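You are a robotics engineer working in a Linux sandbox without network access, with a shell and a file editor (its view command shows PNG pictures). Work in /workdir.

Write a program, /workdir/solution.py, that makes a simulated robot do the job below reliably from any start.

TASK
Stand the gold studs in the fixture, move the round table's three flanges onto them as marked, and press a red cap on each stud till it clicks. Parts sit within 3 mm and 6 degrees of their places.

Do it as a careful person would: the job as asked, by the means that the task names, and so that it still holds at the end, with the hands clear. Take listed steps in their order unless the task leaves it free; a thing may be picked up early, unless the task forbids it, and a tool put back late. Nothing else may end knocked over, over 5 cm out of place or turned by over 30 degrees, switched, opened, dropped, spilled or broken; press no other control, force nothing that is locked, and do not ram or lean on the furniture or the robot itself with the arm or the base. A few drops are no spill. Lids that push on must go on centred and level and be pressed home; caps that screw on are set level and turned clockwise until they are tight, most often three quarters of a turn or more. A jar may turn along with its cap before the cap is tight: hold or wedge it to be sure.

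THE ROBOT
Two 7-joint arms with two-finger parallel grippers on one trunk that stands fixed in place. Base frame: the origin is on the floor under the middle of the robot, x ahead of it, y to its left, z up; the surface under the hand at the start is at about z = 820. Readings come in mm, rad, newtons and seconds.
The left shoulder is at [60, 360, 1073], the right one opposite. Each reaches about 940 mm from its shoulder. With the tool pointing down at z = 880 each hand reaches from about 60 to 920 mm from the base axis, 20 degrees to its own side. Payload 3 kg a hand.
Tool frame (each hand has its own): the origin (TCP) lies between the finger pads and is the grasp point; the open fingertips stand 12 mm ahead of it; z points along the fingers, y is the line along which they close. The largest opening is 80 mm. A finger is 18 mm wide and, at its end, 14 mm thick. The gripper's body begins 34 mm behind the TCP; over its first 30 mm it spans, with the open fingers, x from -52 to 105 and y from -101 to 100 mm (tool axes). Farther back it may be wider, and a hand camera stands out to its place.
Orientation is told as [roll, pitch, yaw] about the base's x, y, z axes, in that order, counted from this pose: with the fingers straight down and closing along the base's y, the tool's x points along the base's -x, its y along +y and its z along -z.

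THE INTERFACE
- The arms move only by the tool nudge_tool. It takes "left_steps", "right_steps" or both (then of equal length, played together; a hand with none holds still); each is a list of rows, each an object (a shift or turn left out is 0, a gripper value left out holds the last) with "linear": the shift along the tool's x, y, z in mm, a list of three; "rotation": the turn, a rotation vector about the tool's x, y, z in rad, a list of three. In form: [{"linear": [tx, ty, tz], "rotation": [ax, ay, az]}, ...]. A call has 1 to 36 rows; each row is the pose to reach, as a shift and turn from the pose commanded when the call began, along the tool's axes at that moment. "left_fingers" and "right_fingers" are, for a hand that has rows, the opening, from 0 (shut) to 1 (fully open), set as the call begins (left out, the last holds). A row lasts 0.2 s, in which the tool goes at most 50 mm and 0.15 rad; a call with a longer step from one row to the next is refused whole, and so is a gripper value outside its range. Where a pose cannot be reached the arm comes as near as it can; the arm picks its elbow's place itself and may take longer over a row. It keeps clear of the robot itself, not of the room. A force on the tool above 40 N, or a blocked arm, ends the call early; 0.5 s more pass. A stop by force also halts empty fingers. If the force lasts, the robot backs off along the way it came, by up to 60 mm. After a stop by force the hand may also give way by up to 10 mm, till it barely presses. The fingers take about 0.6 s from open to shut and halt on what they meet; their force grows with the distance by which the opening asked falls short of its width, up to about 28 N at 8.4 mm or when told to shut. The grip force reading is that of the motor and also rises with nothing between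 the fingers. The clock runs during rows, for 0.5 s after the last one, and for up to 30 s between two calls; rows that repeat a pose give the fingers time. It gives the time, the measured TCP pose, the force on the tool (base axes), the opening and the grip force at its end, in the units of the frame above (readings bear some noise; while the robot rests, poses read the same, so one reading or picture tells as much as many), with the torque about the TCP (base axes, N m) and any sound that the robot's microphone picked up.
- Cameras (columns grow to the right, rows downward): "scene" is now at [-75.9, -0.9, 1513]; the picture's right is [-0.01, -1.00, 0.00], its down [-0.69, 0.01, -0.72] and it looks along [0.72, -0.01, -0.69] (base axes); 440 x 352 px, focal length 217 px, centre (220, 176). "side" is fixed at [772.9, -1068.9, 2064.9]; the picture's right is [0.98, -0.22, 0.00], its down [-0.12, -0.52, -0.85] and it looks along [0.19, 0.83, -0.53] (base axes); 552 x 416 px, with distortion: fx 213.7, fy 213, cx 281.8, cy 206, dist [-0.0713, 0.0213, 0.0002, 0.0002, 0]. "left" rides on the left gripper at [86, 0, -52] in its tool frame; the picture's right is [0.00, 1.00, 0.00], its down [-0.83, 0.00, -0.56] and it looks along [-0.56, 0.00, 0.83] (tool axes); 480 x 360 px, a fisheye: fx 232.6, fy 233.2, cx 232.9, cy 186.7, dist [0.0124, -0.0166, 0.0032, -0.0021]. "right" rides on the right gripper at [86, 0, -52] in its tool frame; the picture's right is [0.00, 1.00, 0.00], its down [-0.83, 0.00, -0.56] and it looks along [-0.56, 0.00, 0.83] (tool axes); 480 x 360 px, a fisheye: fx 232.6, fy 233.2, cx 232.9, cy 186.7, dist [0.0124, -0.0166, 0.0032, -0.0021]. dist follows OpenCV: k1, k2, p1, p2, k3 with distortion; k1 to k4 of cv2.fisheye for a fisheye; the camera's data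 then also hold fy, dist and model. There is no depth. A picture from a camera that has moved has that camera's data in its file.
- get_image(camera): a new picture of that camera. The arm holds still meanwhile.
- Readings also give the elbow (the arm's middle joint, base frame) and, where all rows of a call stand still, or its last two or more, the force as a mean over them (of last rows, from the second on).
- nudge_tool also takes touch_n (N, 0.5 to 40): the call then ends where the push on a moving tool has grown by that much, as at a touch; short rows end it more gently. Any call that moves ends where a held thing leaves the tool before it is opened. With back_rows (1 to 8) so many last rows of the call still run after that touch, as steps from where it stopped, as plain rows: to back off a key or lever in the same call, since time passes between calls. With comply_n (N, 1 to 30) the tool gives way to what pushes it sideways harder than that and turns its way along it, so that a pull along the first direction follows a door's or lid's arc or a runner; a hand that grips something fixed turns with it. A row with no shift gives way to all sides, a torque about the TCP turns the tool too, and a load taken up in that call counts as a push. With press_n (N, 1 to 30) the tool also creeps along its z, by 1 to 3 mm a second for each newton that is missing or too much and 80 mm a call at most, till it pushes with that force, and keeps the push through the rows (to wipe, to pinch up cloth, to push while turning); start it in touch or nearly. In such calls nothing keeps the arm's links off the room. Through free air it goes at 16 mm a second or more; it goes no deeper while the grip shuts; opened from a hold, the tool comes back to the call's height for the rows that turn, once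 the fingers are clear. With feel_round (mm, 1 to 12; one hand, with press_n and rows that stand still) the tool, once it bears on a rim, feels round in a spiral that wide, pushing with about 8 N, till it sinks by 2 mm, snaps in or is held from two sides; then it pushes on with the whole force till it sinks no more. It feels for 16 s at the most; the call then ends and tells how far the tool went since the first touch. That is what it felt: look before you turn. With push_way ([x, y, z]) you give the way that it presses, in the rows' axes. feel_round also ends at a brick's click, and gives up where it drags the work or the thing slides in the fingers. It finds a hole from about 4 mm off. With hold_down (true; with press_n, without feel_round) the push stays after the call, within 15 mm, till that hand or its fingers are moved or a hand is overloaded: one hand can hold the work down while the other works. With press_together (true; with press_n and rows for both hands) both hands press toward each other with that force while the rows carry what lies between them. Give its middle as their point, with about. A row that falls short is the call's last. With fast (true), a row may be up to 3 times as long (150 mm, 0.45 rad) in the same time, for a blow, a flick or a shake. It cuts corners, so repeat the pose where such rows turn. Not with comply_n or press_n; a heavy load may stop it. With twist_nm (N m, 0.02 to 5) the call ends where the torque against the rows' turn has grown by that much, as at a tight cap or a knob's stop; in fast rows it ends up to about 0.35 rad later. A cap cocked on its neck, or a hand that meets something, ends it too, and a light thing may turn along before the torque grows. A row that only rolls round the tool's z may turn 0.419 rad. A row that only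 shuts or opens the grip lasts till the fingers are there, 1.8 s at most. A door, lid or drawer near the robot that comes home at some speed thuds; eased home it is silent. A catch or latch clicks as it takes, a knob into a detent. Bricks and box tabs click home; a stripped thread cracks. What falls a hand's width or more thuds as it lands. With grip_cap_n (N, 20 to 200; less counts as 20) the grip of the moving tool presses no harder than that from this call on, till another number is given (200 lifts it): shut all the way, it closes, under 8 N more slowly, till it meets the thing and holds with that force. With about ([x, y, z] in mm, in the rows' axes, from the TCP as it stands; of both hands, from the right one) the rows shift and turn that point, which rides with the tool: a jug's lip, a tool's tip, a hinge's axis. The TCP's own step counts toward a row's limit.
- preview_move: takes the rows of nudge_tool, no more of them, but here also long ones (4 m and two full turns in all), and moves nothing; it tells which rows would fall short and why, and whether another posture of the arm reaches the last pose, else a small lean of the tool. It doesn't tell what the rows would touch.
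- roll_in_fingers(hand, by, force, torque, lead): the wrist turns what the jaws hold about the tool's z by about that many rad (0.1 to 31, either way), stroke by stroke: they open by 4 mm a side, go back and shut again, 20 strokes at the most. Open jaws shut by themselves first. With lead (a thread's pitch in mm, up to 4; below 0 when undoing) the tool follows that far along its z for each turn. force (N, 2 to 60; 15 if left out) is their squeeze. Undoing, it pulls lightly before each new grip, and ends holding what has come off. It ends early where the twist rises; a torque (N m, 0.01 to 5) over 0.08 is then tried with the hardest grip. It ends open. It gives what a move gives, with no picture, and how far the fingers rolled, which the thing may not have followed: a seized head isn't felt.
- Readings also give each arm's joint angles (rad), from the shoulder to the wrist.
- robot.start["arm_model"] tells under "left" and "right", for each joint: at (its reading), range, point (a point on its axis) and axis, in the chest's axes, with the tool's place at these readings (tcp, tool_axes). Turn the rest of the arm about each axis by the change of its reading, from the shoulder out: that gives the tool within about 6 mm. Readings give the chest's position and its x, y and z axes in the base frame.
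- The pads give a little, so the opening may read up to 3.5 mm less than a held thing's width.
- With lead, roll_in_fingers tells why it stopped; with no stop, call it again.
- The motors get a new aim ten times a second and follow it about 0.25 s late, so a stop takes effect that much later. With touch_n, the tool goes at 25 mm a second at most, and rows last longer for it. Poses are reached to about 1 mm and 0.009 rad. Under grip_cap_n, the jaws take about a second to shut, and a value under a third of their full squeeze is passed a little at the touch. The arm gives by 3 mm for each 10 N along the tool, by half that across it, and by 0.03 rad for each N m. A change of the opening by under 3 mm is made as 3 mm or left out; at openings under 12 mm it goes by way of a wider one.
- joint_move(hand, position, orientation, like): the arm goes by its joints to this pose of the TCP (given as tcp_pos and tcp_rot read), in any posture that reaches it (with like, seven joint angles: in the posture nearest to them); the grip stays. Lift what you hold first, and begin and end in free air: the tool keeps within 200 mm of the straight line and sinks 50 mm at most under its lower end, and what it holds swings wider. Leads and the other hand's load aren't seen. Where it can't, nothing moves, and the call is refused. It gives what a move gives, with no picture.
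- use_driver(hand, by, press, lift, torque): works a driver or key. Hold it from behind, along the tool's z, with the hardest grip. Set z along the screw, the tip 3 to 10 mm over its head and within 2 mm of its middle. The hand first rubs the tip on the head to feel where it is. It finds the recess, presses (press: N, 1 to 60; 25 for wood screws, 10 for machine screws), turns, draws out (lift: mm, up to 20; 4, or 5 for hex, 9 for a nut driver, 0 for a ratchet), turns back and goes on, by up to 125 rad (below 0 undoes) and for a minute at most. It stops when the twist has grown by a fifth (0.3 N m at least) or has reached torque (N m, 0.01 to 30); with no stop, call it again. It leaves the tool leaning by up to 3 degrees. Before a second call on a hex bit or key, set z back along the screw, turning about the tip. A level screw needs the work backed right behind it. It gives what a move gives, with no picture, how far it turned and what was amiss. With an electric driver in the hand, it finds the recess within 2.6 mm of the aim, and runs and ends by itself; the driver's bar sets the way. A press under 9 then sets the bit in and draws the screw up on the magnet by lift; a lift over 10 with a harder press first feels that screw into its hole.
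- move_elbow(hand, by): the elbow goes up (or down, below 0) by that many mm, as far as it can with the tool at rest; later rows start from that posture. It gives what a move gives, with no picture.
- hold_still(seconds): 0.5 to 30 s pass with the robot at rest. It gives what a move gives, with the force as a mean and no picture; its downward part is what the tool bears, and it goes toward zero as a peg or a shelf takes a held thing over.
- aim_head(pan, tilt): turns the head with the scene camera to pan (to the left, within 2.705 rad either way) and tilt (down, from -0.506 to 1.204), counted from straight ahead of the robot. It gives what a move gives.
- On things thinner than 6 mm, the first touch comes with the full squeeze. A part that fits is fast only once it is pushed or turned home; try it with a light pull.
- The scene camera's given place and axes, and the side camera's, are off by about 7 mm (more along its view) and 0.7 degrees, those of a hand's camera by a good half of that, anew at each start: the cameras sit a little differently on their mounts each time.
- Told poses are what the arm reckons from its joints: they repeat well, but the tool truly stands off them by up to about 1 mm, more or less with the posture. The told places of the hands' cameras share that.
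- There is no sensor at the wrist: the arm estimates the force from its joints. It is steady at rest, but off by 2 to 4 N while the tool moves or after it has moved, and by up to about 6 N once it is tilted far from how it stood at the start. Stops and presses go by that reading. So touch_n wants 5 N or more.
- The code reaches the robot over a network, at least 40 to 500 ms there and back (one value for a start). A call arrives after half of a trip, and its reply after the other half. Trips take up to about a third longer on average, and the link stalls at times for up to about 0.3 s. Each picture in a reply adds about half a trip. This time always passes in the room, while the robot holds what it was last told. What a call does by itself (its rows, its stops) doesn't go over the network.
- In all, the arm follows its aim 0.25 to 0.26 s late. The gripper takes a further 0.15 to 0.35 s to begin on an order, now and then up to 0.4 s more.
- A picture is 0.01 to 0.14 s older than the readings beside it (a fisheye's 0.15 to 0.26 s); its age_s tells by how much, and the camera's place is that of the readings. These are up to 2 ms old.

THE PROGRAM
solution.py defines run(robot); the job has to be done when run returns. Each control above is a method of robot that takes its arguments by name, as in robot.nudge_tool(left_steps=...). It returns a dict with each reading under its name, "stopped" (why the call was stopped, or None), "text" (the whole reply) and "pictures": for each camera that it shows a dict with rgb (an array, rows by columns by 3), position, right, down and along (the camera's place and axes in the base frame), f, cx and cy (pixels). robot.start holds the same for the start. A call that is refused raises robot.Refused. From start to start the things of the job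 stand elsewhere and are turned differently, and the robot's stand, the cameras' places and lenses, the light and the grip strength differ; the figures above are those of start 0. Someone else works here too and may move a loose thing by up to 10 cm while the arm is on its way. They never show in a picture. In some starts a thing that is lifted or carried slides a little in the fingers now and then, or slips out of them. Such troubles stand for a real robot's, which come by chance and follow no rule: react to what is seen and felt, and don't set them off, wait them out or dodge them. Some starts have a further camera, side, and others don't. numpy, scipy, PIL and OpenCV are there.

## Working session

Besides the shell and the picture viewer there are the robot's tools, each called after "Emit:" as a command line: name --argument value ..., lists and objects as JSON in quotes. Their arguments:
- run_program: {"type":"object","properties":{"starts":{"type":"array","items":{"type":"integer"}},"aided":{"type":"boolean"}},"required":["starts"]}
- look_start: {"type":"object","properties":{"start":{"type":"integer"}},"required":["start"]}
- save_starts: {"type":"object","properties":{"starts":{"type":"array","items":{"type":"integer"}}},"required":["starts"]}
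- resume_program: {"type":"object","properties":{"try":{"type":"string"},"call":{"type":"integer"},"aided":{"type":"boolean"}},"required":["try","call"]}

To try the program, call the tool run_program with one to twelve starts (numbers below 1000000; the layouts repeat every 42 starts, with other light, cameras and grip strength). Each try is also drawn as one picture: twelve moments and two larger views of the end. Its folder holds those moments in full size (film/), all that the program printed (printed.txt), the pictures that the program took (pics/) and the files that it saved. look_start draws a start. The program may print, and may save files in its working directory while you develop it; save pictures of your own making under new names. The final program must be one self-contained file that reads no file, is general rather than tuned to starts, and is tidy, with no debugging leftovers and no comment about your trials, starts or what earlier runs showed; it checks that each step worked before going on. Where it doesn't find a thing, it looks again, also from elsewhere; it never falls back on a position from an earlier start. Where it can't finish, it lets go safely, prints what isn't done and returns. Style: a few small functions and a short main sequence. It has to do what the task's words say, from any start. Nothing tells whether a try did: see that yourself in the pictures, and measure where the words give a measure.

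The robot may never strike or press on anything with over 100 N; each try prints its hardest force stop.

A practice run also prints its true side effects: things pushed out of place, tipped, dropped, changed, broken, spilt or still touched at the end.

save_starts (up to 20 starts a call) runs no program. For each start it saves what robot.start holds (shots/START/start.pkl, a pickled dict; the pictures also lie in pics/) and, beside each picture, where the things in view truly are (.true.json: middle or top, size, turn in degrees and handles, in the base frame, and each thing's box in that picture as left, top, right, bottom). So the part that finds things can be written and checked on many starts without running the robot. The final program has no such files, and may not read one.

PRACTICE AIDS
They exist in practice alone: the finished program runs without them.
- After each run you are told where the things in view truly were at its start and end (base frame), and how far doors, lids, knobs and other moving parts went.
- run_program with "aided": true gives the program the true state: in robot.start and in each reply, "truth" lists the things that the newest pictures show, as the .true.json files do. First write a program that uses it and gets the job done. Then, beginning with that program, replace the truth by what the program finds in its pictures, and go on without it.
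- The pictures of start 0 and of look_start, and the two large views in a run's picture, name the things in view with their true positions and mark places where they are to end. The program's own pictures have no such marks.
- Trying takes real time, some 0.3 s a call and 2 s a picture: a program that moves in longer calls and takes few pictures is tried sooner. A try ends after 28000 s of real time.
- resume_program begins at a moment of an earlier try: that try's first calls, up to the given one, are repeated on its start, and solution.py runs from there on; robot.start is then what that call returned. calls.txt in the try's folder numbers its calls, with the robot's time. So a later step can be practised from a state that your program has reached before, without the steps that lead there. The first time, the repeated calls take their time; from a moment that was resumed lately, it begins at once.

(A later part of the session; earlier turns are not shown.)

```bash
cd /workdir && ls && wc -l src/*.py dev.py
```

```text
all_truth.json
ba.py
base.py
build.py
cam.py
centres.json
dev.py
ed.py
gs.sh
lg.sh
lib.py
mont.py
mount0.pkl
mounts.pkl
off.py
ol.py
orth.py
orth2.py
pics
runs
shots
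sim0.py
solution.py
src
st.py
start0
t1.py
t_ba.py
t_cal.py
t_cap.py
t_det.py
t_fine.py
t_gather.py
t_grasp.py
t_hist.py
t_map.py
t_map2.py
t_map3.py
t_probe.py
t_pt.py
t_rk.py
t_rk2.py
t_sheet.py
t_show.py
t_spot.py
t_stats.py
t_survey.py
t_x.py
up.py
v
wire.py
  162 src/a_geom.py
  121 src/b_arm.py
  124 src/c_view.py
  119 src/d_station.py
  185 src/e_parts.py
   77 src/f_cell.py
  128 src/g_look.py
  132 src/h_grip.py
   69 src/i_put.py
  245 src/j_rake.py
  217 src/k_job.py
   94 dev.py
 1673 total
```

```bash
cd /workdir && cat src/h_grip.py src/i_put.py
```

```text
# ---------------------------------------------------------------- gripping

PITCHES = (0, 6, -6, 12, -12, 17, 22, -24, -33, 30, 38, 45, 53)
TIPPING_PITCH = -30


def tip_drop(pitch):
    """How far the fingers' lowest corner is below the TCP."""
    return 12.5 * np.cos(np.radians(pitch)) + 9 * abs(np.sin(np.radians(pitch)))


def grips(anchor, width, span, yaws, pitches, depths, slides=(0,), cost=0):
    """Ways to pinch a line through the anchor: rows of pose, width and cost.

    The line reaches span[0] along the yaw and span[1] up, both ways. The fingers end at a depth below the anchor, and
    the anchor is a slide ahead of the TCP. Grips that get little of the line between the pads cost more."""
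    yaw, pitch, depth, slide = combinations(yaws, pitches, depths, slides)
    poses = pose_at(anchor - heading(yaw) * slide[:, None] + UP * (tip_drop(pitch) - depth)[:, None], yaw, pitch)
    line = (span[0] * heading(yaw) + span[1] * UP)[:, None] * np.linspace(-1, 1, 25)[:, None]
    x, _, z = np.moveaxis((anchor + line - poses[:, None, :3]) @ tool_axes(poses), -1, 0)
    held = np.minimum(np.mean((abs(x) < 8.5) & (z > -7) & (z < 11), 1) * 2 * max(span), 16)
    costs = cost + 0.3 * abs(pitch) + 2 * (16 - held) + 0.5 * abs(slide) + abs(depth - depths[0])
    return np.c_[poses, np.full(len(yaw), width), costs][held > 5]


def top_grips(part):
    """Grips straight from above on a standing stud or cap."""
    return grips(part.centre, DIAMETER[part.kind], (0, 12), np.arange(0, 360 * part.standing, 15), [0], [3.5])


def tipping_grips(part):
    """Grips from which the wrist can tip a lying part onto its foot, or lay down a cap that is upside down."""
    yaws, slide = ([part.pose[3]], 6 if part.kind == "cap" else 9) if part.lying else (np.arange(0, 360, 30), 2)
    return grips(part.centre, DIAMETER[part.kind], (12, 0), yaws, [TIPPING_PITCH], [5.7], [slide], cost=-70)


def wall_grips(part, angles=(90, 270), sides=(-90,), pitches=(0,)):
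    """Grips on a flange with one finger in its middle hole, at angles from its long axis."""
    return np.vstack([grips(part.centre + 3 * UP + (27.3 if angle % 180 else 39) * heading(part.pose[3] + angle),
                            17 if angle % 180 else 40, (9, 0), part.pose[3] + angle - np.array(sides), pitches,
                            (7.2, 6, 4.7, 3.5), cost=0.4 * abs(angle % 180 - 90)) for angle in angles])


def any_grips(part):
    """All grips by which a part can be carried; a slanting one turns a lying part as the fingers shut."""
    if part.flat:
        return wall_grips(part, np.r_[0, 180, 62:119:14, 242:299:14], (90, -90), PITCHES)
    rows = [] if part.standing else [tipping_grips(part)]
    if not part.lying:
        return np.vstack(rows + [grips(part.centre, DIAMETER[part.kind], (0, 12), np.arange(0, 360, 10), PITCHES,
                                       (3.5, -3, -9, 10), (0, 4, -4, 8, -8))])
    for slant in np.arange(-82.5, 91, 7.5):
        across = 2 * abs((part.points() - part.centre) @ heading(part.pose[3] + slant + 90)).max()
        rows.append(grips(part.centre, np.ceil(across / 2) * 2 if slant else DIAMETER[part.kind], (11 - abs(slant) / 22, 0),
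                          part.pose[3] + slant + np.r_[0, 180], PITCHES, (5.7, 4.3, 3), np.arange(-9, 10, 3),
                          cost=min(abs(slant), 110 - abs(slant))))
    return np.vstack(rows)


def way_in(goal, opening, prisms, load, load_prisms):
    """A path from high up, by a point close by, to the goal, that is free for the hand and for the load; or None."""
    back, least = heading(goal[3]) * np.sign(goal[4]), min(room(load, goal, load_prisms), 0.5) - 0.3
    for slope in np.radians([90, 78, 62, 45, 28] if goal[4] else [90]):
        near = shifted(goal, 42 * (UP * np.sin(slope) + back * np.cos(slope)))
        poses = trace([goal, near, shifted(near, 60 * UP)], 4)
        if clear(hand_skin(opening), poses, prisms, 0.9).all() and clear(load, poses, load_prisms, least).all():
            return [shifted(near, 45 * UP), near, goal]
    return None


def approaches(cell, part, rows, arms, margin):
    """The grips that keep the margin to all sides, the best first: arm, path, opening and the width to expect."""
    others = cell.obstacles(part)
    prisms = widened(others if part.kind in FLANGES else cell.obstacles(), margin - 0.9)
    rows = np.vstack([np.c_[rows[:, :6], rows[:, 6] + cost, rows[:, 5] + play] for play, cost in ((15, 0), (max(3 + 2 * margin, 3.5), 12))])
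    for width, opening in np.unique(rows[:, [5, 7]], axis=0):
        some = np.flatnonzero((rows[:, 5] == width) & (rows[:, 7] == opening))
        free = clear(hand_skin(opening), rows[some, :5], prisms, 0.9)
        free[free] = clear(hand_skin(width)[:2 * len(FINGER)], rows[some[free], :5], widened(others, min(margin, 0)), 0.9)
        rows = np.delete(rows, some[~free], 0)
    rows = rows[np.argsort(rows[:, 6])[:4000]]
    rows[:, 6] += 20 * ~clear(hand_skin(20), rows[:, :5], widened(others[1:], margin + 3), 0.9)
    for arm, pose, k in cell.ranked(arms, rows[:, :5], rows[:, 6])[:300]:
        path = way_in(pose, rows[k, 7], prisms, (part.points() - pose[:3]) @ tool_axes(pose), others)
        if path:
            yield arm, path, rows[k, 7], rows[k, 5]


def confirm(cell, part, view):
    """Fits a part to a close view of it, unless it is hidden there; raises Trouble if it is not in its place."""
    if part.support([view])[0] > 0.4:
        part.fit([view])
        if not part.shows_in([view]):
            cell.parts.remove(part)
            raise Trouble(f"a {part.kind} is not where it was")
        part.orient(view)


def pick(cell, part, choices, arms, margin=2.4):
    """Picks the part up by the best of the grips that `choices` gives; the arm that has it, or None if none can."""
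    for _ in range(4):
        option = cell.begin(approaches(cell, part, choices(part), arms, margin))
        if not option:
            return None
        (arm, (_, near, goal), opening, width), planned, cell.focus = option, part.pose, part.centre
        if opening != arm.opening:
            arm.fingers(opening)
        arm.move(near)
        confirm(cell, part, look(cell, arm))
        turn = part.pose[3] - planned[3]
        shift = part.centre + spin(turn) @ (goal - planned)[:3] - goal[:3]
        if norm(shift) < 2.2 and abs(turn) < (1.5 if part is cell.rake else 8) and part.pose[4] == planned[4]:
            grasp(cell, arm, part, shifted(goal, shift), width)
            return arm
    raise Trouble(f"a {part.kind} was not made out")


def grasp(cell, arm, part, goal, width):
    with arm.visit(goal):
        if norm(arm.pose[:3] - goal[:3]) > 3.5:
            raise Trouble(f"the hand met something on its way to a {part.kind}")
        opening = arm.opening
        arm.fingers(0)
        if not DIAMETER.get(part.kind, width) - 4 < arm.width < width + 2.5:
            arm.fingers(opening)
            raise Trouble(f"the fingers missed a {part.kind}")
        if not part.flat and arm.width < DIAMETER[part.kind] + 2:
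            part.pose[3] += wrap(2 * (goal[3] - part.pose[3])) / 2
        cell.parts.remove(part)
        arm.take(part)


# ---------------------------------------------------------------- putting down

def resting(arm, centres, yaws, pitch):
    """Poses of the hand that set the held part on the bench at these places."""
    poses = pose_at(centres, yaws, pitch)
    poses[:, :2] -= (arm.carried(poses) - poses)[:, :2]
    lowest = min(placed(arm.load(), poses[0])[:, 2].min() + 0.6, placed(hand_skin(0), poses[0])[:, 2].min() - 1.2)
    return shifted(poses, (BENCH - lowest) * UP)


def release(cell, arm):
    part = arm.held
    part.pose, arm.held, cell.focus = arm.carried(arm.pose), None, arm.pose[:3]
    arm.fingers(min(arm.width + 15, 80))
    cell.parts.append(part)
    return part


def put_down(cell, arm, poses, costs):
    """Sets the held part down from the best free one of the poses, and checks that it rests there."""
    prisms, skin = widened(cell.obstacles()[1:], 4), np.vstack([hand_skin(arm.width + 15), arm.load()])
    free = room(skin, poses, prisms, 2) > 1
    paths = (way_in(pose, arm.width + 15, prisms, arm.load(), prisms) for _, pose, _ in cell.ranked([arm], poses[free], costs[free]))
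    option = cell.begin((arm, path) for path in paths if path)
    if not option:
        raise Trouble(f"there is no place for a {arm.held.kind}")
    _, near, goal = option[1]
    arm.move(near)
    with arm.visit(goal, step=3.5, force=6):
        part = release(cell, arm)
    part.pose[4] = LYING[part.kind] if part.lying else 0
    part.pose[2] += BENCH - part.points()[:, 2].min()
    confirm(cell, part, look(cell, arm))


def tipped_pitch(arm):
    """The pitch at which the hand sets its part down: on its foot, if the grip allows that."""
    part, pitch = arm.carried(arm.pose), arm.pose[4]
    if arm.held.flat or abs(pitch - TIPPING_PITCH) > 1.5 or abs(part[4]) < 45:
        return pitch
    return min(pitch - part[4] - 7, 60) if part[4] < 0 and abs(wrap(arm.grip[3])) < 25 else pitch + 83 * (part[4] > 135)


def set_aside(cell, arm):
    """Puts the held part on the free bench before the fixture: standing ones in rows, others in the open."""
    x, y, yaws = combinations([-430, -385, -340], np.arange(-500, 230, 22), np.arange(0, 360, 30))
    places, kind = cell.station.point(x, y, 830), arm.held.kind
    poses = resting(arm, places, yaws, tipped_pitch(arm))
    parts, space = arm.carried(poses), gap(places, cell.obstacles()[1:], 130)
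    costs = cell.left.strain(pose_at(places, -70)) + 0.02 * norm(places - arm.pose[:3], axis=1)
    if kind in POSTURES and abs(parts[0, 4]) < 45:
        costs += 0.6 * (x + 430) + 500 * (space < 33)
    elif kind in POSTURES:
        next_grips = pose_at(places + 6 * UP, parts[:, 3], TIPPING_PITCH)
        blocked = room(hand_skin(30), next_grips, cell.obstacles()[1:], 6) < 5
        costs += 0.4 * (130 - space) + 80 * blocked + np.minimum(*(other.strain(next_grips) for other in cell.arms))
    else:
        costs += 0.8 * (130 - space) + (kind == "rake") * 0.1 * abs(places[:, 1])
    put_down(cell, arm, poses, costs)


def tidy(cell, part, margin=2.4):
    """Brings a part to the free bench, or one step nearer to standing there; tells whether it could be gripped."""
    arm = pick(cell, part, any_grips, cell.arms, margin)
    if arm:
        set_aside(cell, arm)
    return bool(arm)
```

```bash
cd /workdir && cat src/k_job.py
```

```text
# ---------------------------------------------------------------- assembling

HEIGHTS = {"stud": 851.0, "cap": 860.0, **dict.fromkeys(FLANGES, 839.0)}


def places(cell, kind):
    """Where the middles of the parts of a kind are to end."""
    ys = [SEATS_Y[FLANGES.index(kind)]] if kind in FLANGES else [y + end for y in SEATS_Y for end in (46, -46)]
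    return cell.station.point(FIXTURE_X, np.array(ys), HEIGHTS[kind])


def offset(cell, part):
    """How far a part is from the nearest place for it."""
    return min(part.centre - places(cell, part.kind), key=norm)


def over_place(cell, part):
    aligned = abs(wrap(2 * (part.pose[3] - cell.station.yaw - 90))) < 8 if part.flat else part.standing
    return aligned and norm(offset(cell, part)[:2]) < (2.2 if part.kind == "stud" else 3.5)


def in_place(cell, part):
    return over_place(cell, part) and offset(cell, part)[2] < 2.2


def free_place(cell, kind):
    taken = [part.centre - offset(cell, part) for part in cell.all(kind) if over_place(cell, part)]
    return next(place for place in places(cell, kind) if all(norm(place - other) > 1 for other in taken))


def plain_grips(part):
    return wall_grips(part) if part.flat else top_grips(part)


def at_hand(cell, part):
    """Whether the left hand can take the part from above, well away from the fixture and the round table."""
    x, y, z = cell.station.local(part.centre)
    return (x < -310 or y < -320) and z < 860 and any(approaches(cell, part, plain_grips(part), [cell.left], 3))


def hover(cell, arm, poses, lift, opening):
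    """Goes to just above the best of the poses, and gives that pose."""
    spaces = room(hand_skin(opening), poses, cell.obstacles(*cell.all(*FLANGES, "cap"))[1:], 12)
    option = cell.begin((arm, [shifted(pose, lift * UP), pose]) for _, pose, _ in cell.ranked([arm], poses, -8 * spaces))
    if not option:
        raise Trouble("the fixture is out of reach")
    cell.focus = option[1][-1][:3]
    return option[1][-1]


def holding(arm, centre, yaws):
    """Poses of the upright hand that bring the middle of what it holds to the centre."""
    poses = pose_at(centre, yaws)
    return shifted(poses, centre - arm.carried(poses)[..., :3])


def seat_stud(cell, stud):
    arm = pick(cell, stud, top_grips, [cell.left])
    if not arm:
        raise Trouble("a stud is out of reach")
    place = free_place(cell, "stud")
    goal = hover(cell, arm, holding(arm, place, np.arange(0, 360, 30)), 14, 25)
    with arm.visit(shifted(goal, -3 * UP), step=2, force=6):
        if arm.pose[2] > goal[2] + 1.6:
            arm.press(8, feel_round=3)
        if norm((arm.pose - goal)[:3] / [1, 1, 1.3]) > 5:
            raise Trouble("a stud has not found its pocket")
        release(cell, arm)
    stud.pose[:3] = place
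    confirm(cell, stud, look(cell, arm))


def examine(cell, arm):
    """Looks at how a flange sits in the hand."""
    flange, view = arm.held, arm.look().furnish(cell.station.prisms()[:1])
    *centre, yaw, pitch = arm.carried(arm.pose)
    flange.choose([view], np.vstack([pose_at(centre + grid(6, 2), yaw + turn, pitch) for turn in range(-12, 13, 2)]))
    flange.fit([view])
    if not flange.shows_in([view]):
        raise Trouble(f"the {flange.kind} flange was not made out in the hand")
    arm.take(flange)


def lay_flange(cell, flange):
    arm = pick(cell, flange, wall_grips, [cell.left])
    if not arm:
        raise Trouble(f"the {flange.kind} flange is out of reach")
    place, = places(cell, flange.kind)
    for lift in (45, 30):
        yaw = cell.station.yaw - 90 - wrap(2 * arm.grip[3]) / 2
        goal = hover(cell, arm, holding(arm, place + 8 * UP, [yaw]), lift, 32)
        if lift > 30:
            examine(cell, arm)
    with arm.visit(goal, step=2.5, force=6):
        if arm.pose[2] > goal[2] + 12:
            raise Trouble(f"the {flange.kind} flange does not go over its studs")
        release(cell, arm)
    flange.pose[:3] = place + 5 * UP


def cap_stud(cell, cap):
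    arm = pick(cell, cap, top_grips, [cell.left])
    if not arm:
        raise Trouble("a cap is out of reach")
    place = free_place(cell, "cap")
    goal = hover(cell, arm, holding(arm, place, np.arange(0, 360, 30)), 30, 30)
    with arm.visit(goal, step=2.5, force=6):
        if arm.pose[2] > goal[2] + 15:
            arm.press(8, feel_round=3)
        if arm.pose[2] > goal[2] + 15:
            arm.grip[4] += 180
            raise Trouble("a cap does not go over its stud; it may be upside down")
        clicked = any(arm.press(force).get("heard") for force in (20, 26))
        release(cell, arm)
    cap.pose[:3] = place + 5 * UP * (not clicked)


def press_home(cell, part):
    """Pushes a flange or a cap down with the fingertips, which also measures how high it sits."""
    arm, place = cell.left, part.centre - offset(cell, part)
    opening, force, top = (34, 10, 3) if part.flat else (0, 30, 12)
    goal = hover(cell, arm, pose_at(place + (top + 12.5) * UP, cell.station.yaw + np.r_[0, 180]), 38, opening)
    arm.fingers(opening)
    with arm.visit(shifted(goal, -3 * UP), step=3, force=6):
        arm.press(force)
        part.pose[:3] = place + (arm.pose[2] - goal[2]) * UP
    if not in_place(cell, part):
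        raise Trouble(f"a {part.kind} does not go home")


def inspect(cell):
    """Looks at the whole fixture, each seat from two sides."""
    for y in SEATS_Y:
        review(cell, [view for view in (look_at(cell, [cell.left], cell.station.point(FIXTURE_X, y, 850), yaw, 45, 170)
                                        for yaw in (35, -35)) if view])


def gather(cell, parts):
    """Brings one of the parts nearer to hand in the surest way there is: with the fingers, else with the rake."""
    parts = sorted(parts, key=lambda part: (cell.station.local(part.centre)[0] > -310, -norm(cell.station.local(part.centre)[:2])))
    small = [part for part in parts if not part.flat]
    ways = [(tidy, parts, 2.4), (tidy, parts, 1.4), (shove, small, 20), (rake_out, small, 5, 22), (rake_out, small, 2, 22),
            (tidy, parts, 0.3), (rake_out, small, 5, 999), (rake_out, small, 2, 999), (shove, small, 999),
            (rake_out, small, 2, 999, small), (tidy, parts, -2.2)]
    if not any(way(cell, part, *options) for way, some, *options in ways for part in some):
        raise Trouble(f"a {parts[0].kind} is out of reach")


def advance(cell):
    """Takes the next step of the job, going by what is known; tells whether there was one."""
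    search(cell)
    todo = [part for part in cell.all(*NEEDED) if not in_place(cell, part)]
    high = [part for part in todo if part.kind != "stud" and over_place(cell, part)]
    studs, flanges, caps = ([part for part in todo if part.kind in kinds] for kinds in (["stud"], FLANGES, ["cap"]))
    remote = [part for part in studs + caps + flanges * (not studs) if part not in high and not at_hand(cell, part)]
    stage = (bool(studs), bool(flanges), bool(caps))
    if high:
        press_home(cell, high[0])
    elif remote:
        gather(cell, remote)
    elif rake_is_out(cell):
        return_rake(cell)
    elif stage != cell.inspected and not studs:
        inspect(cell)
        cell.inspected = stage
    elif studs:
        seat_stud(cell, studs[0])
    elif flanges:
        lay_flange(cell, flanges[0])
    elif caps:
        cap_stud(cell, caps[0])
    else:
        return False
    return True


def recover(cell):
    """After a setback: puts down what the hands still hold, and looks at where it happened."""
    for arm in cell.arms:
        arm.note(cell.robot.hold_still(seconds=0.5), arm.pose)
        if arm.held and arm.width < 4:
            arm.held, cell.focus = None, arm.pose[:3]
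        if arm.held:
            set_aside(cell, arm)
    if cell.focus is not None:
        on_table = norm(cell.station.local(cell.focus)[:2]) < TABLE_RADIUS and cell.focus[2] > 880
        look_round(cell, np.r_[cell.focus[:2], 895 if on_table else 840])


def work(cell):
    survey(cell)
    for _ in range(200):
        try:
            if cell.setbacks:
                recover(cell)
            if not advance(cell):
                return
            cell.setbacks = 0
        except (Trouble, cell.robot.Refused) as trouble:
            print("Setback:", trouble)
            cell.setbacks += 1
            if cell.setbacks > 8:
                raise
    raise Trouble("the job does not come to an end")


def run(robot):
    cell = Cell(robot)
    try:
        work(cell)
        print("Done.")
    except (Trouble, robot.Refused) as trouble:
        print("Not done:", trouble)
    for arm in cell.arms:
        cell.park(arm)
```

```bash
cd /workdir && cat src/a_geom.py src/b_arm.py src/f_cell.py dev.py
```

```text
"""Studded flanges: stand the studs in the fixture, lay the flanges on them, cap the studs.

Lengths are in mm, angles in degrees. A hand's pose is [x, y, z, yaw, pitch]: at pitch 0 the fingers point down
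and the hand's camera looks along the yaw; a positive pitch lifts the camera. The fingers always close level.
"""
from contextlib import ExitStack, contextmanager
from itertools import islice, product

import cv2
import numpy as np
from numpy.linalg import norm
from scipy.spatial.transform import Rotation

BENCH, BAR_TOP, TABLE_TOP, TABLE_RADIUS = 820.0, 836.0, 888.0, 190.0
UP = np.array([0.0, 0.0, 1.0])
CAMERA = np.array([86.4, 0.0, -51.65])
CAMERA_AXES = np.array([[0, 1, 0], [-0.8268, 0, -0.5625], [-0.5625, 0, 0.8268]])


class Trouble(Exception):
    """A step has not worked."""


# ---------------------------------------------------------------- geometry

def wrap(angle):
    return (angle + 180) % 360 - 180


def unit(vectors):
    return vectors / np.maximum(norm(vectors, axis=-1, keepdims=True), 1e-9)


def heading(yaw):
    yaw = np.radians(yaw)
    return np.stack([np.cos(yaw), np.sin(yaw), np.zeros_like(yaw)], -1)


def bearing(vector):
    return np.degrees(np.arctan2(vector[..., 1], vector[..., 0]))


def spin(yaw):
    return np.stack([heading(yaw), heading(yaw + 90), UP], -1)


def pose_at(point, yaw, pitch=0.0):
    """One pose, or many."""
    return np.stack(np.broadcast_arrays(*np.asarray(point, float).T, yaw, pitch), -1)


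def shifted(pose, shift):
    return pose + pose_at(shift, 0)


def tool_axes(poses):
    """The tool's x, y and z axes, as columns."""
    ahead, pitch = heading(poses[..., 3]), np.radians(poses[..., 4:5])
    return np.stack([UP * np.sin(pitch) - ahead * np.cos(pitch), heading(poses[..., 3] + 90),
                     -UP * np.cos(pitch) - ahead * np.sin(pitch)], -1)


def placed(points, poses):
    """Points that ride with the tool, in the base frame, for one pose or many."""
    return points @ np.swapaxes(tool_axes(poses), -1, -2) + poses[..., None, :3]


def between(start, end, step, turn):
    """Evenly spaced poses after start, up to end."""
    count = max(norm(end[:3] - start[:3]) / step, norm(end[3:] - start[3:]) / turn, 1)
    return np.linspace(start, end, int(np.ceil(count)) + 1)[1:]


def block(x0, x1, y0, y1, top, bottom=700):
    """An upright prism: middle x and y, half sizes, yaw, rounding, bottom, top."""
    return [(x0 + x1) / 2, (y0 + y1) / 2, (x1 - x0) / 2, (y1 - y0) / 2, 0, 0, bottom, top]


def post(x, y, radius, top, bottom=700):
    return [x, y, 0, 0, 0, radius, bottom, top]


def gap(points, prisms, within=30):
    """The distance from each point to the nearest prism: negative inside, and at most `within`."""
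    shape, points = points.shape[:-1], points.reshape(-1, 3).astype(np.float32)
    nearest = np.full(len(points), within, np.float32)
    x, y, z = np.ascontiguousarray(points.T)
    low, high = points.min(0, initial=1e4) - within, points.max(0, initial=-1e4) + within
    for px, py, hx, hy, yaw, radius, bottom, top in np.asarray(prisms, np.float32):
        cos, sin = np.cos(np.radians(yaw)), np.sin(np.radians(yaw))
        wide, deep = abs(cos) * hx + abs(sin) * hy + radius, abs(sin) * hx + abs(cos) * hy + radius
        if top < low[2] or px + wide < low[0] or px - wide > high[0] or py + deep < low[1] or py - deep > high[1]:
            continue
        near = np.flatnonzero((z < top + within) & (abs(x - px) < wide + within) & (abs(y - py) < deep + within))
        dx, dy = x[near] - px, y[near] - py
        u, v = abs(dx * cos + dy * sin) - hx, abs(dy * cos - dx * sin) - hy
        side = np.hypot(np.maximum(u, 0), np.maximum(v, 0)) + np.minimum(np.maximum(u, v), 0) - radius
        over = np.maximum(bottom - z[near], z[near] - top)
        distance = np.hypot(np.maximum(side, 0), np.maximum(over, 0)) + np.minimum(np.maximum(side, over), 0)
        nearest[near] = np.minimum(nearest[near], distance)
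    return nearest.reshape(shape)


def widened(prisms, margin):
    return prisms + [0, 0, 0, 0, 0, margin, 0, 0]


def combinations(*choices):
    """Every combination of the choices, as one array for each of them."""
    return [grid.ravel() for grid in np.meshgrid(*choices, indexing="ij")]


def box_skin(xs, ys, zs, spacing):
    """Points all over a box."""
    grid = np.array(list(product(*(np.linspace(a, b, int(np.ceil((b - a) / spacing)) + 1) for a, b in (xs, ys, zs)))))
    return grid[((grid == grid.min(0)) | (grid == grid.max(0))).any(1)]


def ring(radius, count=24):
    return radius * heading(np.arange(count) * 360 / count)


def finger_skin():
    """The finger on the +y side, with the hand shut."""
    slices = []
    for z in (12.5, 8, 3, -3, -8, -13, -18, -23, -29):
        half = np.interp(-z, [3, 29], [9, 10.5])
        slices.append(box_skin((-half, half), (0, np.interp(-z, [3, 23], [14, 25])), (z, z), 6.5))
    return np.vstack(slices)


FINGER = finger_skin()
HAND_BODY = np.vstack([
    *(box_skin((-x, x), (-y, y), (z, z), spacing) for x, y, z, spacing in (
        (16.5, 60, -34, 11), (14, 86, -34, 10), (10, 101, -36, 10), (17, 101, -39, 17), (19.5, 102, -45, 13))),
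    *(box_skin((x, x), (-102, 102), (-100, -58), 15) for x in (-28, 28)), box_skin((-52, -30), (-14, 14), (-75, -45.5), 11),
    box_skin((30, 70), (-12, 12), (-80, -58), 14), box_skin((76, 106), (-16, 16), (-85, -48), 12.5),
    ring(48) - 110 * UP, ring(55) - 150 * UP])


def hand_skin(opening):
    finger = FINGER + [0, opening / 2, 0]
    return np.vstack([finger, finger * [1, -1, 1], HAND_BODY])


def room(skin, poses, prisms, within=8):
    """For each pose: how far the skin keeps from the prisms."""
    return gap(placed(skin, poses), prisms, within).min(-1, initial=within)


def clear(skin, poses, prisms, margin=1.0):
    """Which of the poses keep the skin farther than the margin from the prisms."""
    free = np.ones(len(poses), bool)
    for some in (skin[::29], skin[3::6], skin):
        if free.any():
            free[free] = room(some, poses[free], prisms, margin + 1) > margin
    return free


def trace(path, step=6.0, turn=4.0):
    """Poses close together along a path, without its first one."""
    return np.vstack([between(a, b, step, turn) for a, b in zip(path, path[1:])])


# ---------------------------------------------------------------- arms

class Arm:
    """One arm with its hand and camera."""

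    def __init__(self, robot, side):
        self.robot, self.side, self.sign = robot, side, 1 if side == "left" else -1
        self.shoulder = np.array([60.0, 360.0 * self.sign, 1073.0])
        self.rest = pose_at([400, 480 * self.sign, 1080], 0)
        self.mount, self.bias, self.casts = np.zeros(6), np.zeros(3), []
        self.opening, self.held, self.grip = 80.0, None, None
        self.note(robot.start, self.rest)

    @property
    def parked(self):
        return norm(self.pose - self.rest) < 10

    def note(self, reply, expected):
        """Takes the readings; the yaw is counted on, so that it tells how far the wrist is wound."""
        self.axes = Rotation.from_euler("xyz", reply[self.side + "_tcp_rot"]).as_matrix() * [-1, 1, -1]
        yaw = expected[3] + wrap(bearing(self.axes[:, 1]) - 90 - expected[3])
        pitch = np.degrees(np.arctan2(self.axes[2, 0], -self.axes[2, 2]))
        self.pose = pose_at(reply[self.side + "_tcp_pos"] + self.bias, yaw, pitch)
        self.width = reply[self.side + "_grip_width"]
        return reply

    def rows(self, poses):
        turns = Rotation.from_matrix(self.axes.T @ tool_axes(poses)).as_rotvec()
        for before, turn in zip(turns, turns[1:]):
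            if norm(turn - before) > np.pi:
                turn -= 2 * np.pi * unit(turn)
        shifts = (poses[:, :3] - self.pose[:3]) @ self.axes
        return {self.side + "_steps": [{"linear": s.tolist(), "rotation": t.tolist()} for s, t in zip(shifts, turns)]}

    def nudge(self, poses, **options):
        reply = self.robot.nudge_tool(**self.rows(poses), **options)
        return self.note(reply, (self.pose + poses[-1]) / 2)

    def move(self, *goals):
        """Goes straight from goal to goal; raises Trouble if it is stopped, falls short or loses what it holds."""
        poses = trace([self.pose, *np.repeat(goals, 2, 0)[:-1]], 32 if self.held else 45, 7.5)
        for some in np.array_split(poses, len(poses) // 23 + 1):
            stopped = self.nudge(some)["stopped"]
            if self.held and self.width < 4:
                raise Trouble(f"a {self.held.kind} has slipped out")
            if stopped or norm(self.pose[:3] - some[-1, :3]) > 6 or norm(self.pose[3:] - some[-1, 3:]) > 3:
                raise Trouble(f"the {self.side} hand did not get there ({stopped or 'out of reach'})")

    def feel(self, goal, step=4.0, force=7):
        """Goes slowly toward the goal, and tries again after an early touch; tells whether it was held up."""
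        for _ in range(2):
            self.nudge(between(self.pose, goal, max(step, norm(goal[:3] - self.pose[:3]) / 35), 3), touch_n=force)
            if self.held and self.width < 4:
                raise Trouble(f"a {self.held.kind} has slipped out")
            if norm(goal[:3] - self.pose[:3]) < 7:
                return False
        return True

    @contextmanager
    def visit(self, goal, **options):
        """Feels its way to the goal, and in the end comes back the same way, whatever has happened."""
        start = self.pose
        try:
            yield self.feel(goal, **options)
        finally:
            for _ in range(2):
                if not self.nudge(between(self.pose, start, 12, 5))["stopped"]:
                    break

    def press(self, force, rows=4, **options):
        return self.nudge(np.tile(self.pose, (rows, 1)), press_n=force, **options)

    def fingers(self, opening):
        self.opening = opening
        self.nudge(self.pose[None], **{self.side + "_fingers": opening / 80})

    def look(self):
        self.note(self.robot.hold_still(seconds=0.5), self.pose)
        return View(self.robot.get_image(camera=self.side)["pictures"][self.side], self)

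    def can_follow(self, path):
        try:
            return "every row is in reach" in self.robot.preview_move(**self.rows(trace([self.pose, *path], 200, 25)))["text"]
        except self.robot.Refused:
            return False

    def wound(self, poses):
        """The same poses, with each yaw counted from the middle of the wrist's range."""
        middle = bearing(poses[..., :3] - self.shoulder) - 45 * self.sign
        return pose_at(poses[..., :3], middle + wrap(poses[..., 3] - middle), poses[..., 4])

    def strain(self, poses):
        """How awkward poses are for this arm: 0 is easy, and from 100 on they are out of reach."""
        tool = tool_axes(poses)[..., 2]
        hub = poses[..., :3] - 207 * tool - self.shoulder
        outward = heading(bearing(hub))
        forward = np.sum(tool * outward, -1)
        wrist = hub - 88 * unit(outward - tool * forward[..., None])
        reach = norm(wrist, axis=-1)
        forearm = np.arcsin(wrist[..., 2] / reach) - np.arccos(np.minimum((reach ** 2 + 47624) / (785.6 * reach), 1))
        bend = np.degrees(forearm - np.arctan2(tool[..., 2], forward)) - 12
        twist = wrap(self.sign * (poses[..., 3] - bearing(hub)) + 45)
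        return (np.maximum(reach - 670, 0) * 2 + np.maximum(340 - reach, 0) + np.maximum(15 - bend, 0) * 2
                + np.maximum(abs(twist) - 130, 0) * 3)

    def take(self, part):
        """Notes how the part sits in the hand."""
        offset = (part.centre - self.pose[:3]) @ self.axes * [1, part.flat, 1]
        self.held, self.grip = part, pose_at(offset, *(part.pose[3:] - self.pose[3:]))

    def carried(self, poses):
        """The held part's poses for poses of the hand."""
        return pose_at(placed(self.grip[None, :3], poses)[..., 0, :], *(poses[..., 3:] + self.grip[3:]).T)

    def load(self):
        """Points on what the hand holds, in the tool's frame."""
        if not self.held:
            return np.zeros((0, 3))
        return (placed(SKINS[self.held.kind], self.carried(self.pose)) - self.pose[:3]) @ tool_axes(self.pose)


# ---------------------------------------------------------------- moving about

class Cell:
    """The robot, and what it knows of its surroundings."""

    def __init__(self, robot):
        self.robot = robot
        self.arms = self.left, self.right = Arm(robot, "left"), Arm(robot, "right")
        self.station, self.parts, self.rake, self.rake_home, self.pushes = None, [], None, None, []
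        self.focus, self.inspected, self.setbacks, self.chance = None, None, 0, np.random.default_rng(0)

    def all(self, *kinds):
        return [part for part in self.parts if part.kind in kinds]

    def obstacles(self, *ignored):
        return np.vstack([self.station.prisms()] + [part.prisms() for part in self.parts if part not in ignored])

    def route(self, arm, start, goal):
        """The lowest way between two poses, each free from above, that keeps the hand and its load clear."""
        skin, prisms = np.vstack([hand_skin(arm.width), arm.load()]), self.obstacles()
        ways = [[start, goal]] + [[pose_at([*start[:2], z], *start[3:]), pose_at([*goal[:2], z], *goal[3:])]
                                  for z in max(start[2], goal[2]) + np.arange(0, 400, 15)]
        for first, last in ways:
            if room(skin, between(first, last, 14, 7), prisms, 15).min() > 14:
                corners = [start, first, last, goal]
                return [b for a, b in zip(corners, corners[1:]) if norm(a - b) > 0.1] or [goal]
        raise Trouble("there is no free way")

    def routes(self, arm, goal):
        """The direct route, then one that turns the hand where the arm is at ease."""
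        yield self.route(arm, arm.pose, goal)
        easy = arm.shoulder + 520 * heading(bearing(goal[:3] - arm.shoulder)) - 70 * UP
        stops = [arm.pose, pose_at(easy, *arm.pose[3:]), pose_at(easy, *goal[3:]), goal]
        yield [pose for start, end in zip(stops, stops[1:]) for pose in self.route(arm, start, end)]

    def park(self, arm):
        """Puts the empty hand up out of the way, with the arm in its easy posture."""
        if not arm.parked:
            if arm.pose[2] < 1000:
                arm.nudge(between(arm.pose, pose_at([*arm.pose[:2], 1010], *arm.pose[3:]), 40, 7))
            like = [-0.35, -0.6, 0, 2.55, 0, 1.15, -0.35]
            arm.note(self.robot.joint_move(hand=arm.side, position=arm.rest[:3].tolist(), orientation=[0, 0, 0], like=like),
                     arm.rest)

    def try_travel(self, arm, path):
        """Goes to the start of the path if the arm can get there and follow it."""
        self.park(self.right if arm is self.left else self.left)
        for route in self.routes(arm, path[0]):
            if arm.can_follow([*route, *path[1:]]):
                arm.move(*route)
                return True
        return False

    def ranked(self, arms, poses, costs):
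        """Arm, pose and the pose's number, from the easiest on; after setbacks the order is stirred."""
        options = []
        for arm in arms:
            wound, strain = arm.wound(poses), arm.strain(poses)
            totals = costs + strain + 0.04 * abs(wound[:, 3] - arm.pose[3]) + 15 * arm.parked
            totals += self.chance.normal(0, 3 * self.setbacks, len(poses))
            options += [(totals[k], arm, wound[k], k) for k in np.flatnonzero(strain < 100)]
        return [option[1:] for option in sorted(options, key=lambda option: option[0])]

    def begin(self, options):
        """Travels to the first of the options (arm, path, ...) that the arm can follow, and gives it; else None."""
        refused = []
        for option in options:
            arm, path = option[:2]
            if not any(other is arm and norm((path[-1] - pose) / [5, 5, 5, 1, 0.7]) < 18 for other, pose in refused):
                if self.try_travel(arm, path):
                    return option
                refused.append((arm, path[-1]))
            if len(refused) > 10:
                break
        return None
# ---- dev hooks
import pickle, time, functools, traceback, builtins, copy
np.set_printoptions(precision=1, suppress=True, linewidth=200)
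REC=[]; T0=time.time(); STATE={'t':0,'truth':[],'calls':0,'depth':0,'cell':None,'last':None}
LOG=open('log.txt','w')
def log(*a): builtins.print('[%4.0f|%4.0f|c%d|v%d]'%(STATE['t'],time.time()-T0,STATE['calls'],len(REC))+' '*STATE['depth'],*a,flush=True,file=LOG)
NP=[0]
def print(*a):
    NP[0]+=1; log('###',*a)
    if NP[0]<9 or 'one' in a[0]: builtins.print('[%d]'%STATE['t'],' '.join(map(str,a))[:110])
def nm(p):
    if isinstance(p,Part):
        c=STATE['cell']
        return '%s%s'%(p.kind,np.r_[c.station.local(p.centre),p.pose[3:]] if p.pose is not None else '')
    if isinstance(p,Arm): return p.side
    if isinstance(p,(list,tuple)): return '['+' '.join(nm(q) for q in p[:12])+']'
    if isinstance(p,(Cell,View)) or callable(p): return ''
    if isinstance(p,np.ndarray) and p.size>7: return 'A%s'%(p.shape,)
    return str(p)
KINDS={'gold stud':'stud','red thread cap':'cap','brass flange':'brass','copper flange':'copper','blue flange':'blue','bare studded flange':'rake'}
def true_of(part):
    ts=[t for t in STATE['truth'] or [] if KINDS.get(t.get('name'))==part.kind]
    if not ts: return ''
    key=lambda t: np.array(t.get('centre',t.get('middle',[0,0,0])),float)
    t=min(ts,key=lambda t:norm(key(t)-part.centre))
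    return 'err %s tyaw %s tilt %s'%(part.centre-key(t),t.get('yaw'),t.get('tilt'))
class Spy:
    def __init__(s,r): s.r=r; s.start=r.start; s.Refused=r.Refused
    def __getattr__(s,n):
        def call(**k):
            STATE['calls']+=1
            r=getattr(s.r,n)(**k); STATE['t']=r.get('time_s',STATE['t'])
            if n=='get_image': STATE['truth']=r.get('truth'); STATE['last']=r['pictures'][k['camera']]
            if n=='preview_move' and 'every row is in reach' not in r['text']: log('preview:',r['text'][:110])
            if n=='nudge_tool':
                side='left' if 'left_steps' in k else 'right'
                if r['stopped'] or r.get('heard') or 'press_n' in k or 'touch_n' in k or side+'_fingers' in k:
                    c=STATE['cell']; p=np.array(r[side+'_tcp_pos'])
                    log('nudge',side[0],{a:(round(b,2) if isinstance(b,float) else b) for a,b in k.items() if 'steps' not in a},'@',c.station.local(p) if c.station else p,'F',np.array(r[side+'_contact_force']),'w',r[side+'_grip_width'],'stop:',str(r['stopped'])[:70],r.get('heard') or '', r['text'].split('\n')[0][:150] if 'feel_round' in k else '')
            return r
        return call
_look=Arm.look
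def _look2(self):
    v=_look(self)
    pickle.dump(dict(pic=dict(STATE['last']),side=self.side,pose=self.pose.copy(),axes=self.axes.copy(),width=self.width,mount=self.mount.copy(),truth=STATE['truth']),open('view%03d.pkl'%len(REC),'wb'))
    REC.append(0); return v
Arm.look=_look2
def traced(name,after=None,before=True):
    f=globals()[name]
    def g(*a,**k):
        if before: log(name,*[nm(x) for x in a],k or '')
        STATE['depth']+=1
        try: r=f(*a,**k)
        finally: STATE['depth']-=1
        if after: after(r,*a)
        return r
    globals()[name]=g
for _n in 'seat_stud lay_flange cap_stud press_home inspect tidy shove rake_out return_rake recover set_aside look_round find_rake grasp'.split(): traced(_n)
traced('confirm',lambda r,c,p,v: log('confirm',nm(p),'sup %.2f %.2f'%p.support([v]),true_of(p)),False)
traced('examine',lambda r,c,a: log('examine',nm(a.held),'grip',a.grip,true_of(a.held)),False)
traced('review',lambda r,c,v: log('review',len(v),'lacking',lacking(c),*[nm(p) for p in c.parts if any(norm(p.centre-w.eye)<270 for w in v)]),False)
traced('calibrate',lambda r,a,v,s: log('calibrate',a.side,r[0].origin,'%.2f %.2f'%(r[0].yaw,r[1]),a.mount*[1,1,1,57,57,57]),False)
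_sweep=sweep
def sweep(arm,poses,rise):
    c=STATE['cell']; log('sweep',arm.side,*[np.r_[c.station.local(p[:3]),p[3:]] for p in poses],'rise',rise,'grip',arm.grip if arm.held else ''); _sweep(arm,poses,rise)
traced('find_again')
_advance=advance
LIMIT=2600; GATHER_ONLY=False
def advance(cell):
    if STATE['t']>LIMIT: print('Not done: time limit'); return False
    r=cell.robot; cell.robot=None
    for a in cell.arms: a.robot=None
    pickle.dump(dict(calls=STATE['calls'],cell={k:v for k,v in cell.__dict__.items() if k in('focus','inspected','setbacks','rake_home')},station=(cell.station.origin,cell.station.yaw),parts=[(p.kind,p.pose) for p in cell.parts],arms=[(a.mount,a.bias,a.pose,a.opening) for a in cell.arms]),open('state%04d.pkl'%STATE['calls'],'wb'))
    cell.robot=r
    for a in cell.arms: a.robot=r
    return _advance(cell)
_init=Cell.__init__
def _init2(self,robot): STATE['cell']=self; _init(self,robot)
Cell.__init__=_init2
def restore(cell,d):
    cell.__dict__.update(d['cell']); cell.station=Station(*d['station']); cell.parts=[Part(*p) for p in d['parts']]
    cell.rake=next((p for p in cell.parts if p.kind=='rake'),None)
    for a,(m,b,p,o) in zip(cell.arms,d['arms']): a.mount,a.bias,a.opening=m,b,o; a.note(cell.robot.start,p)
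    STATE['calls']=d['calls']
_seat=seat_stud
def seat_stud(*a):
    if GATHER_ONLY: print('gather done'); raise SystemError
    _seat(*a)
_run=run
def run(robot):
    try: _run(Spy(robot))
    except SystemError: pass
    except Exception:
        log(traceback.format_exc()); builtins.print(traceback.format_exc()[-700:])
```

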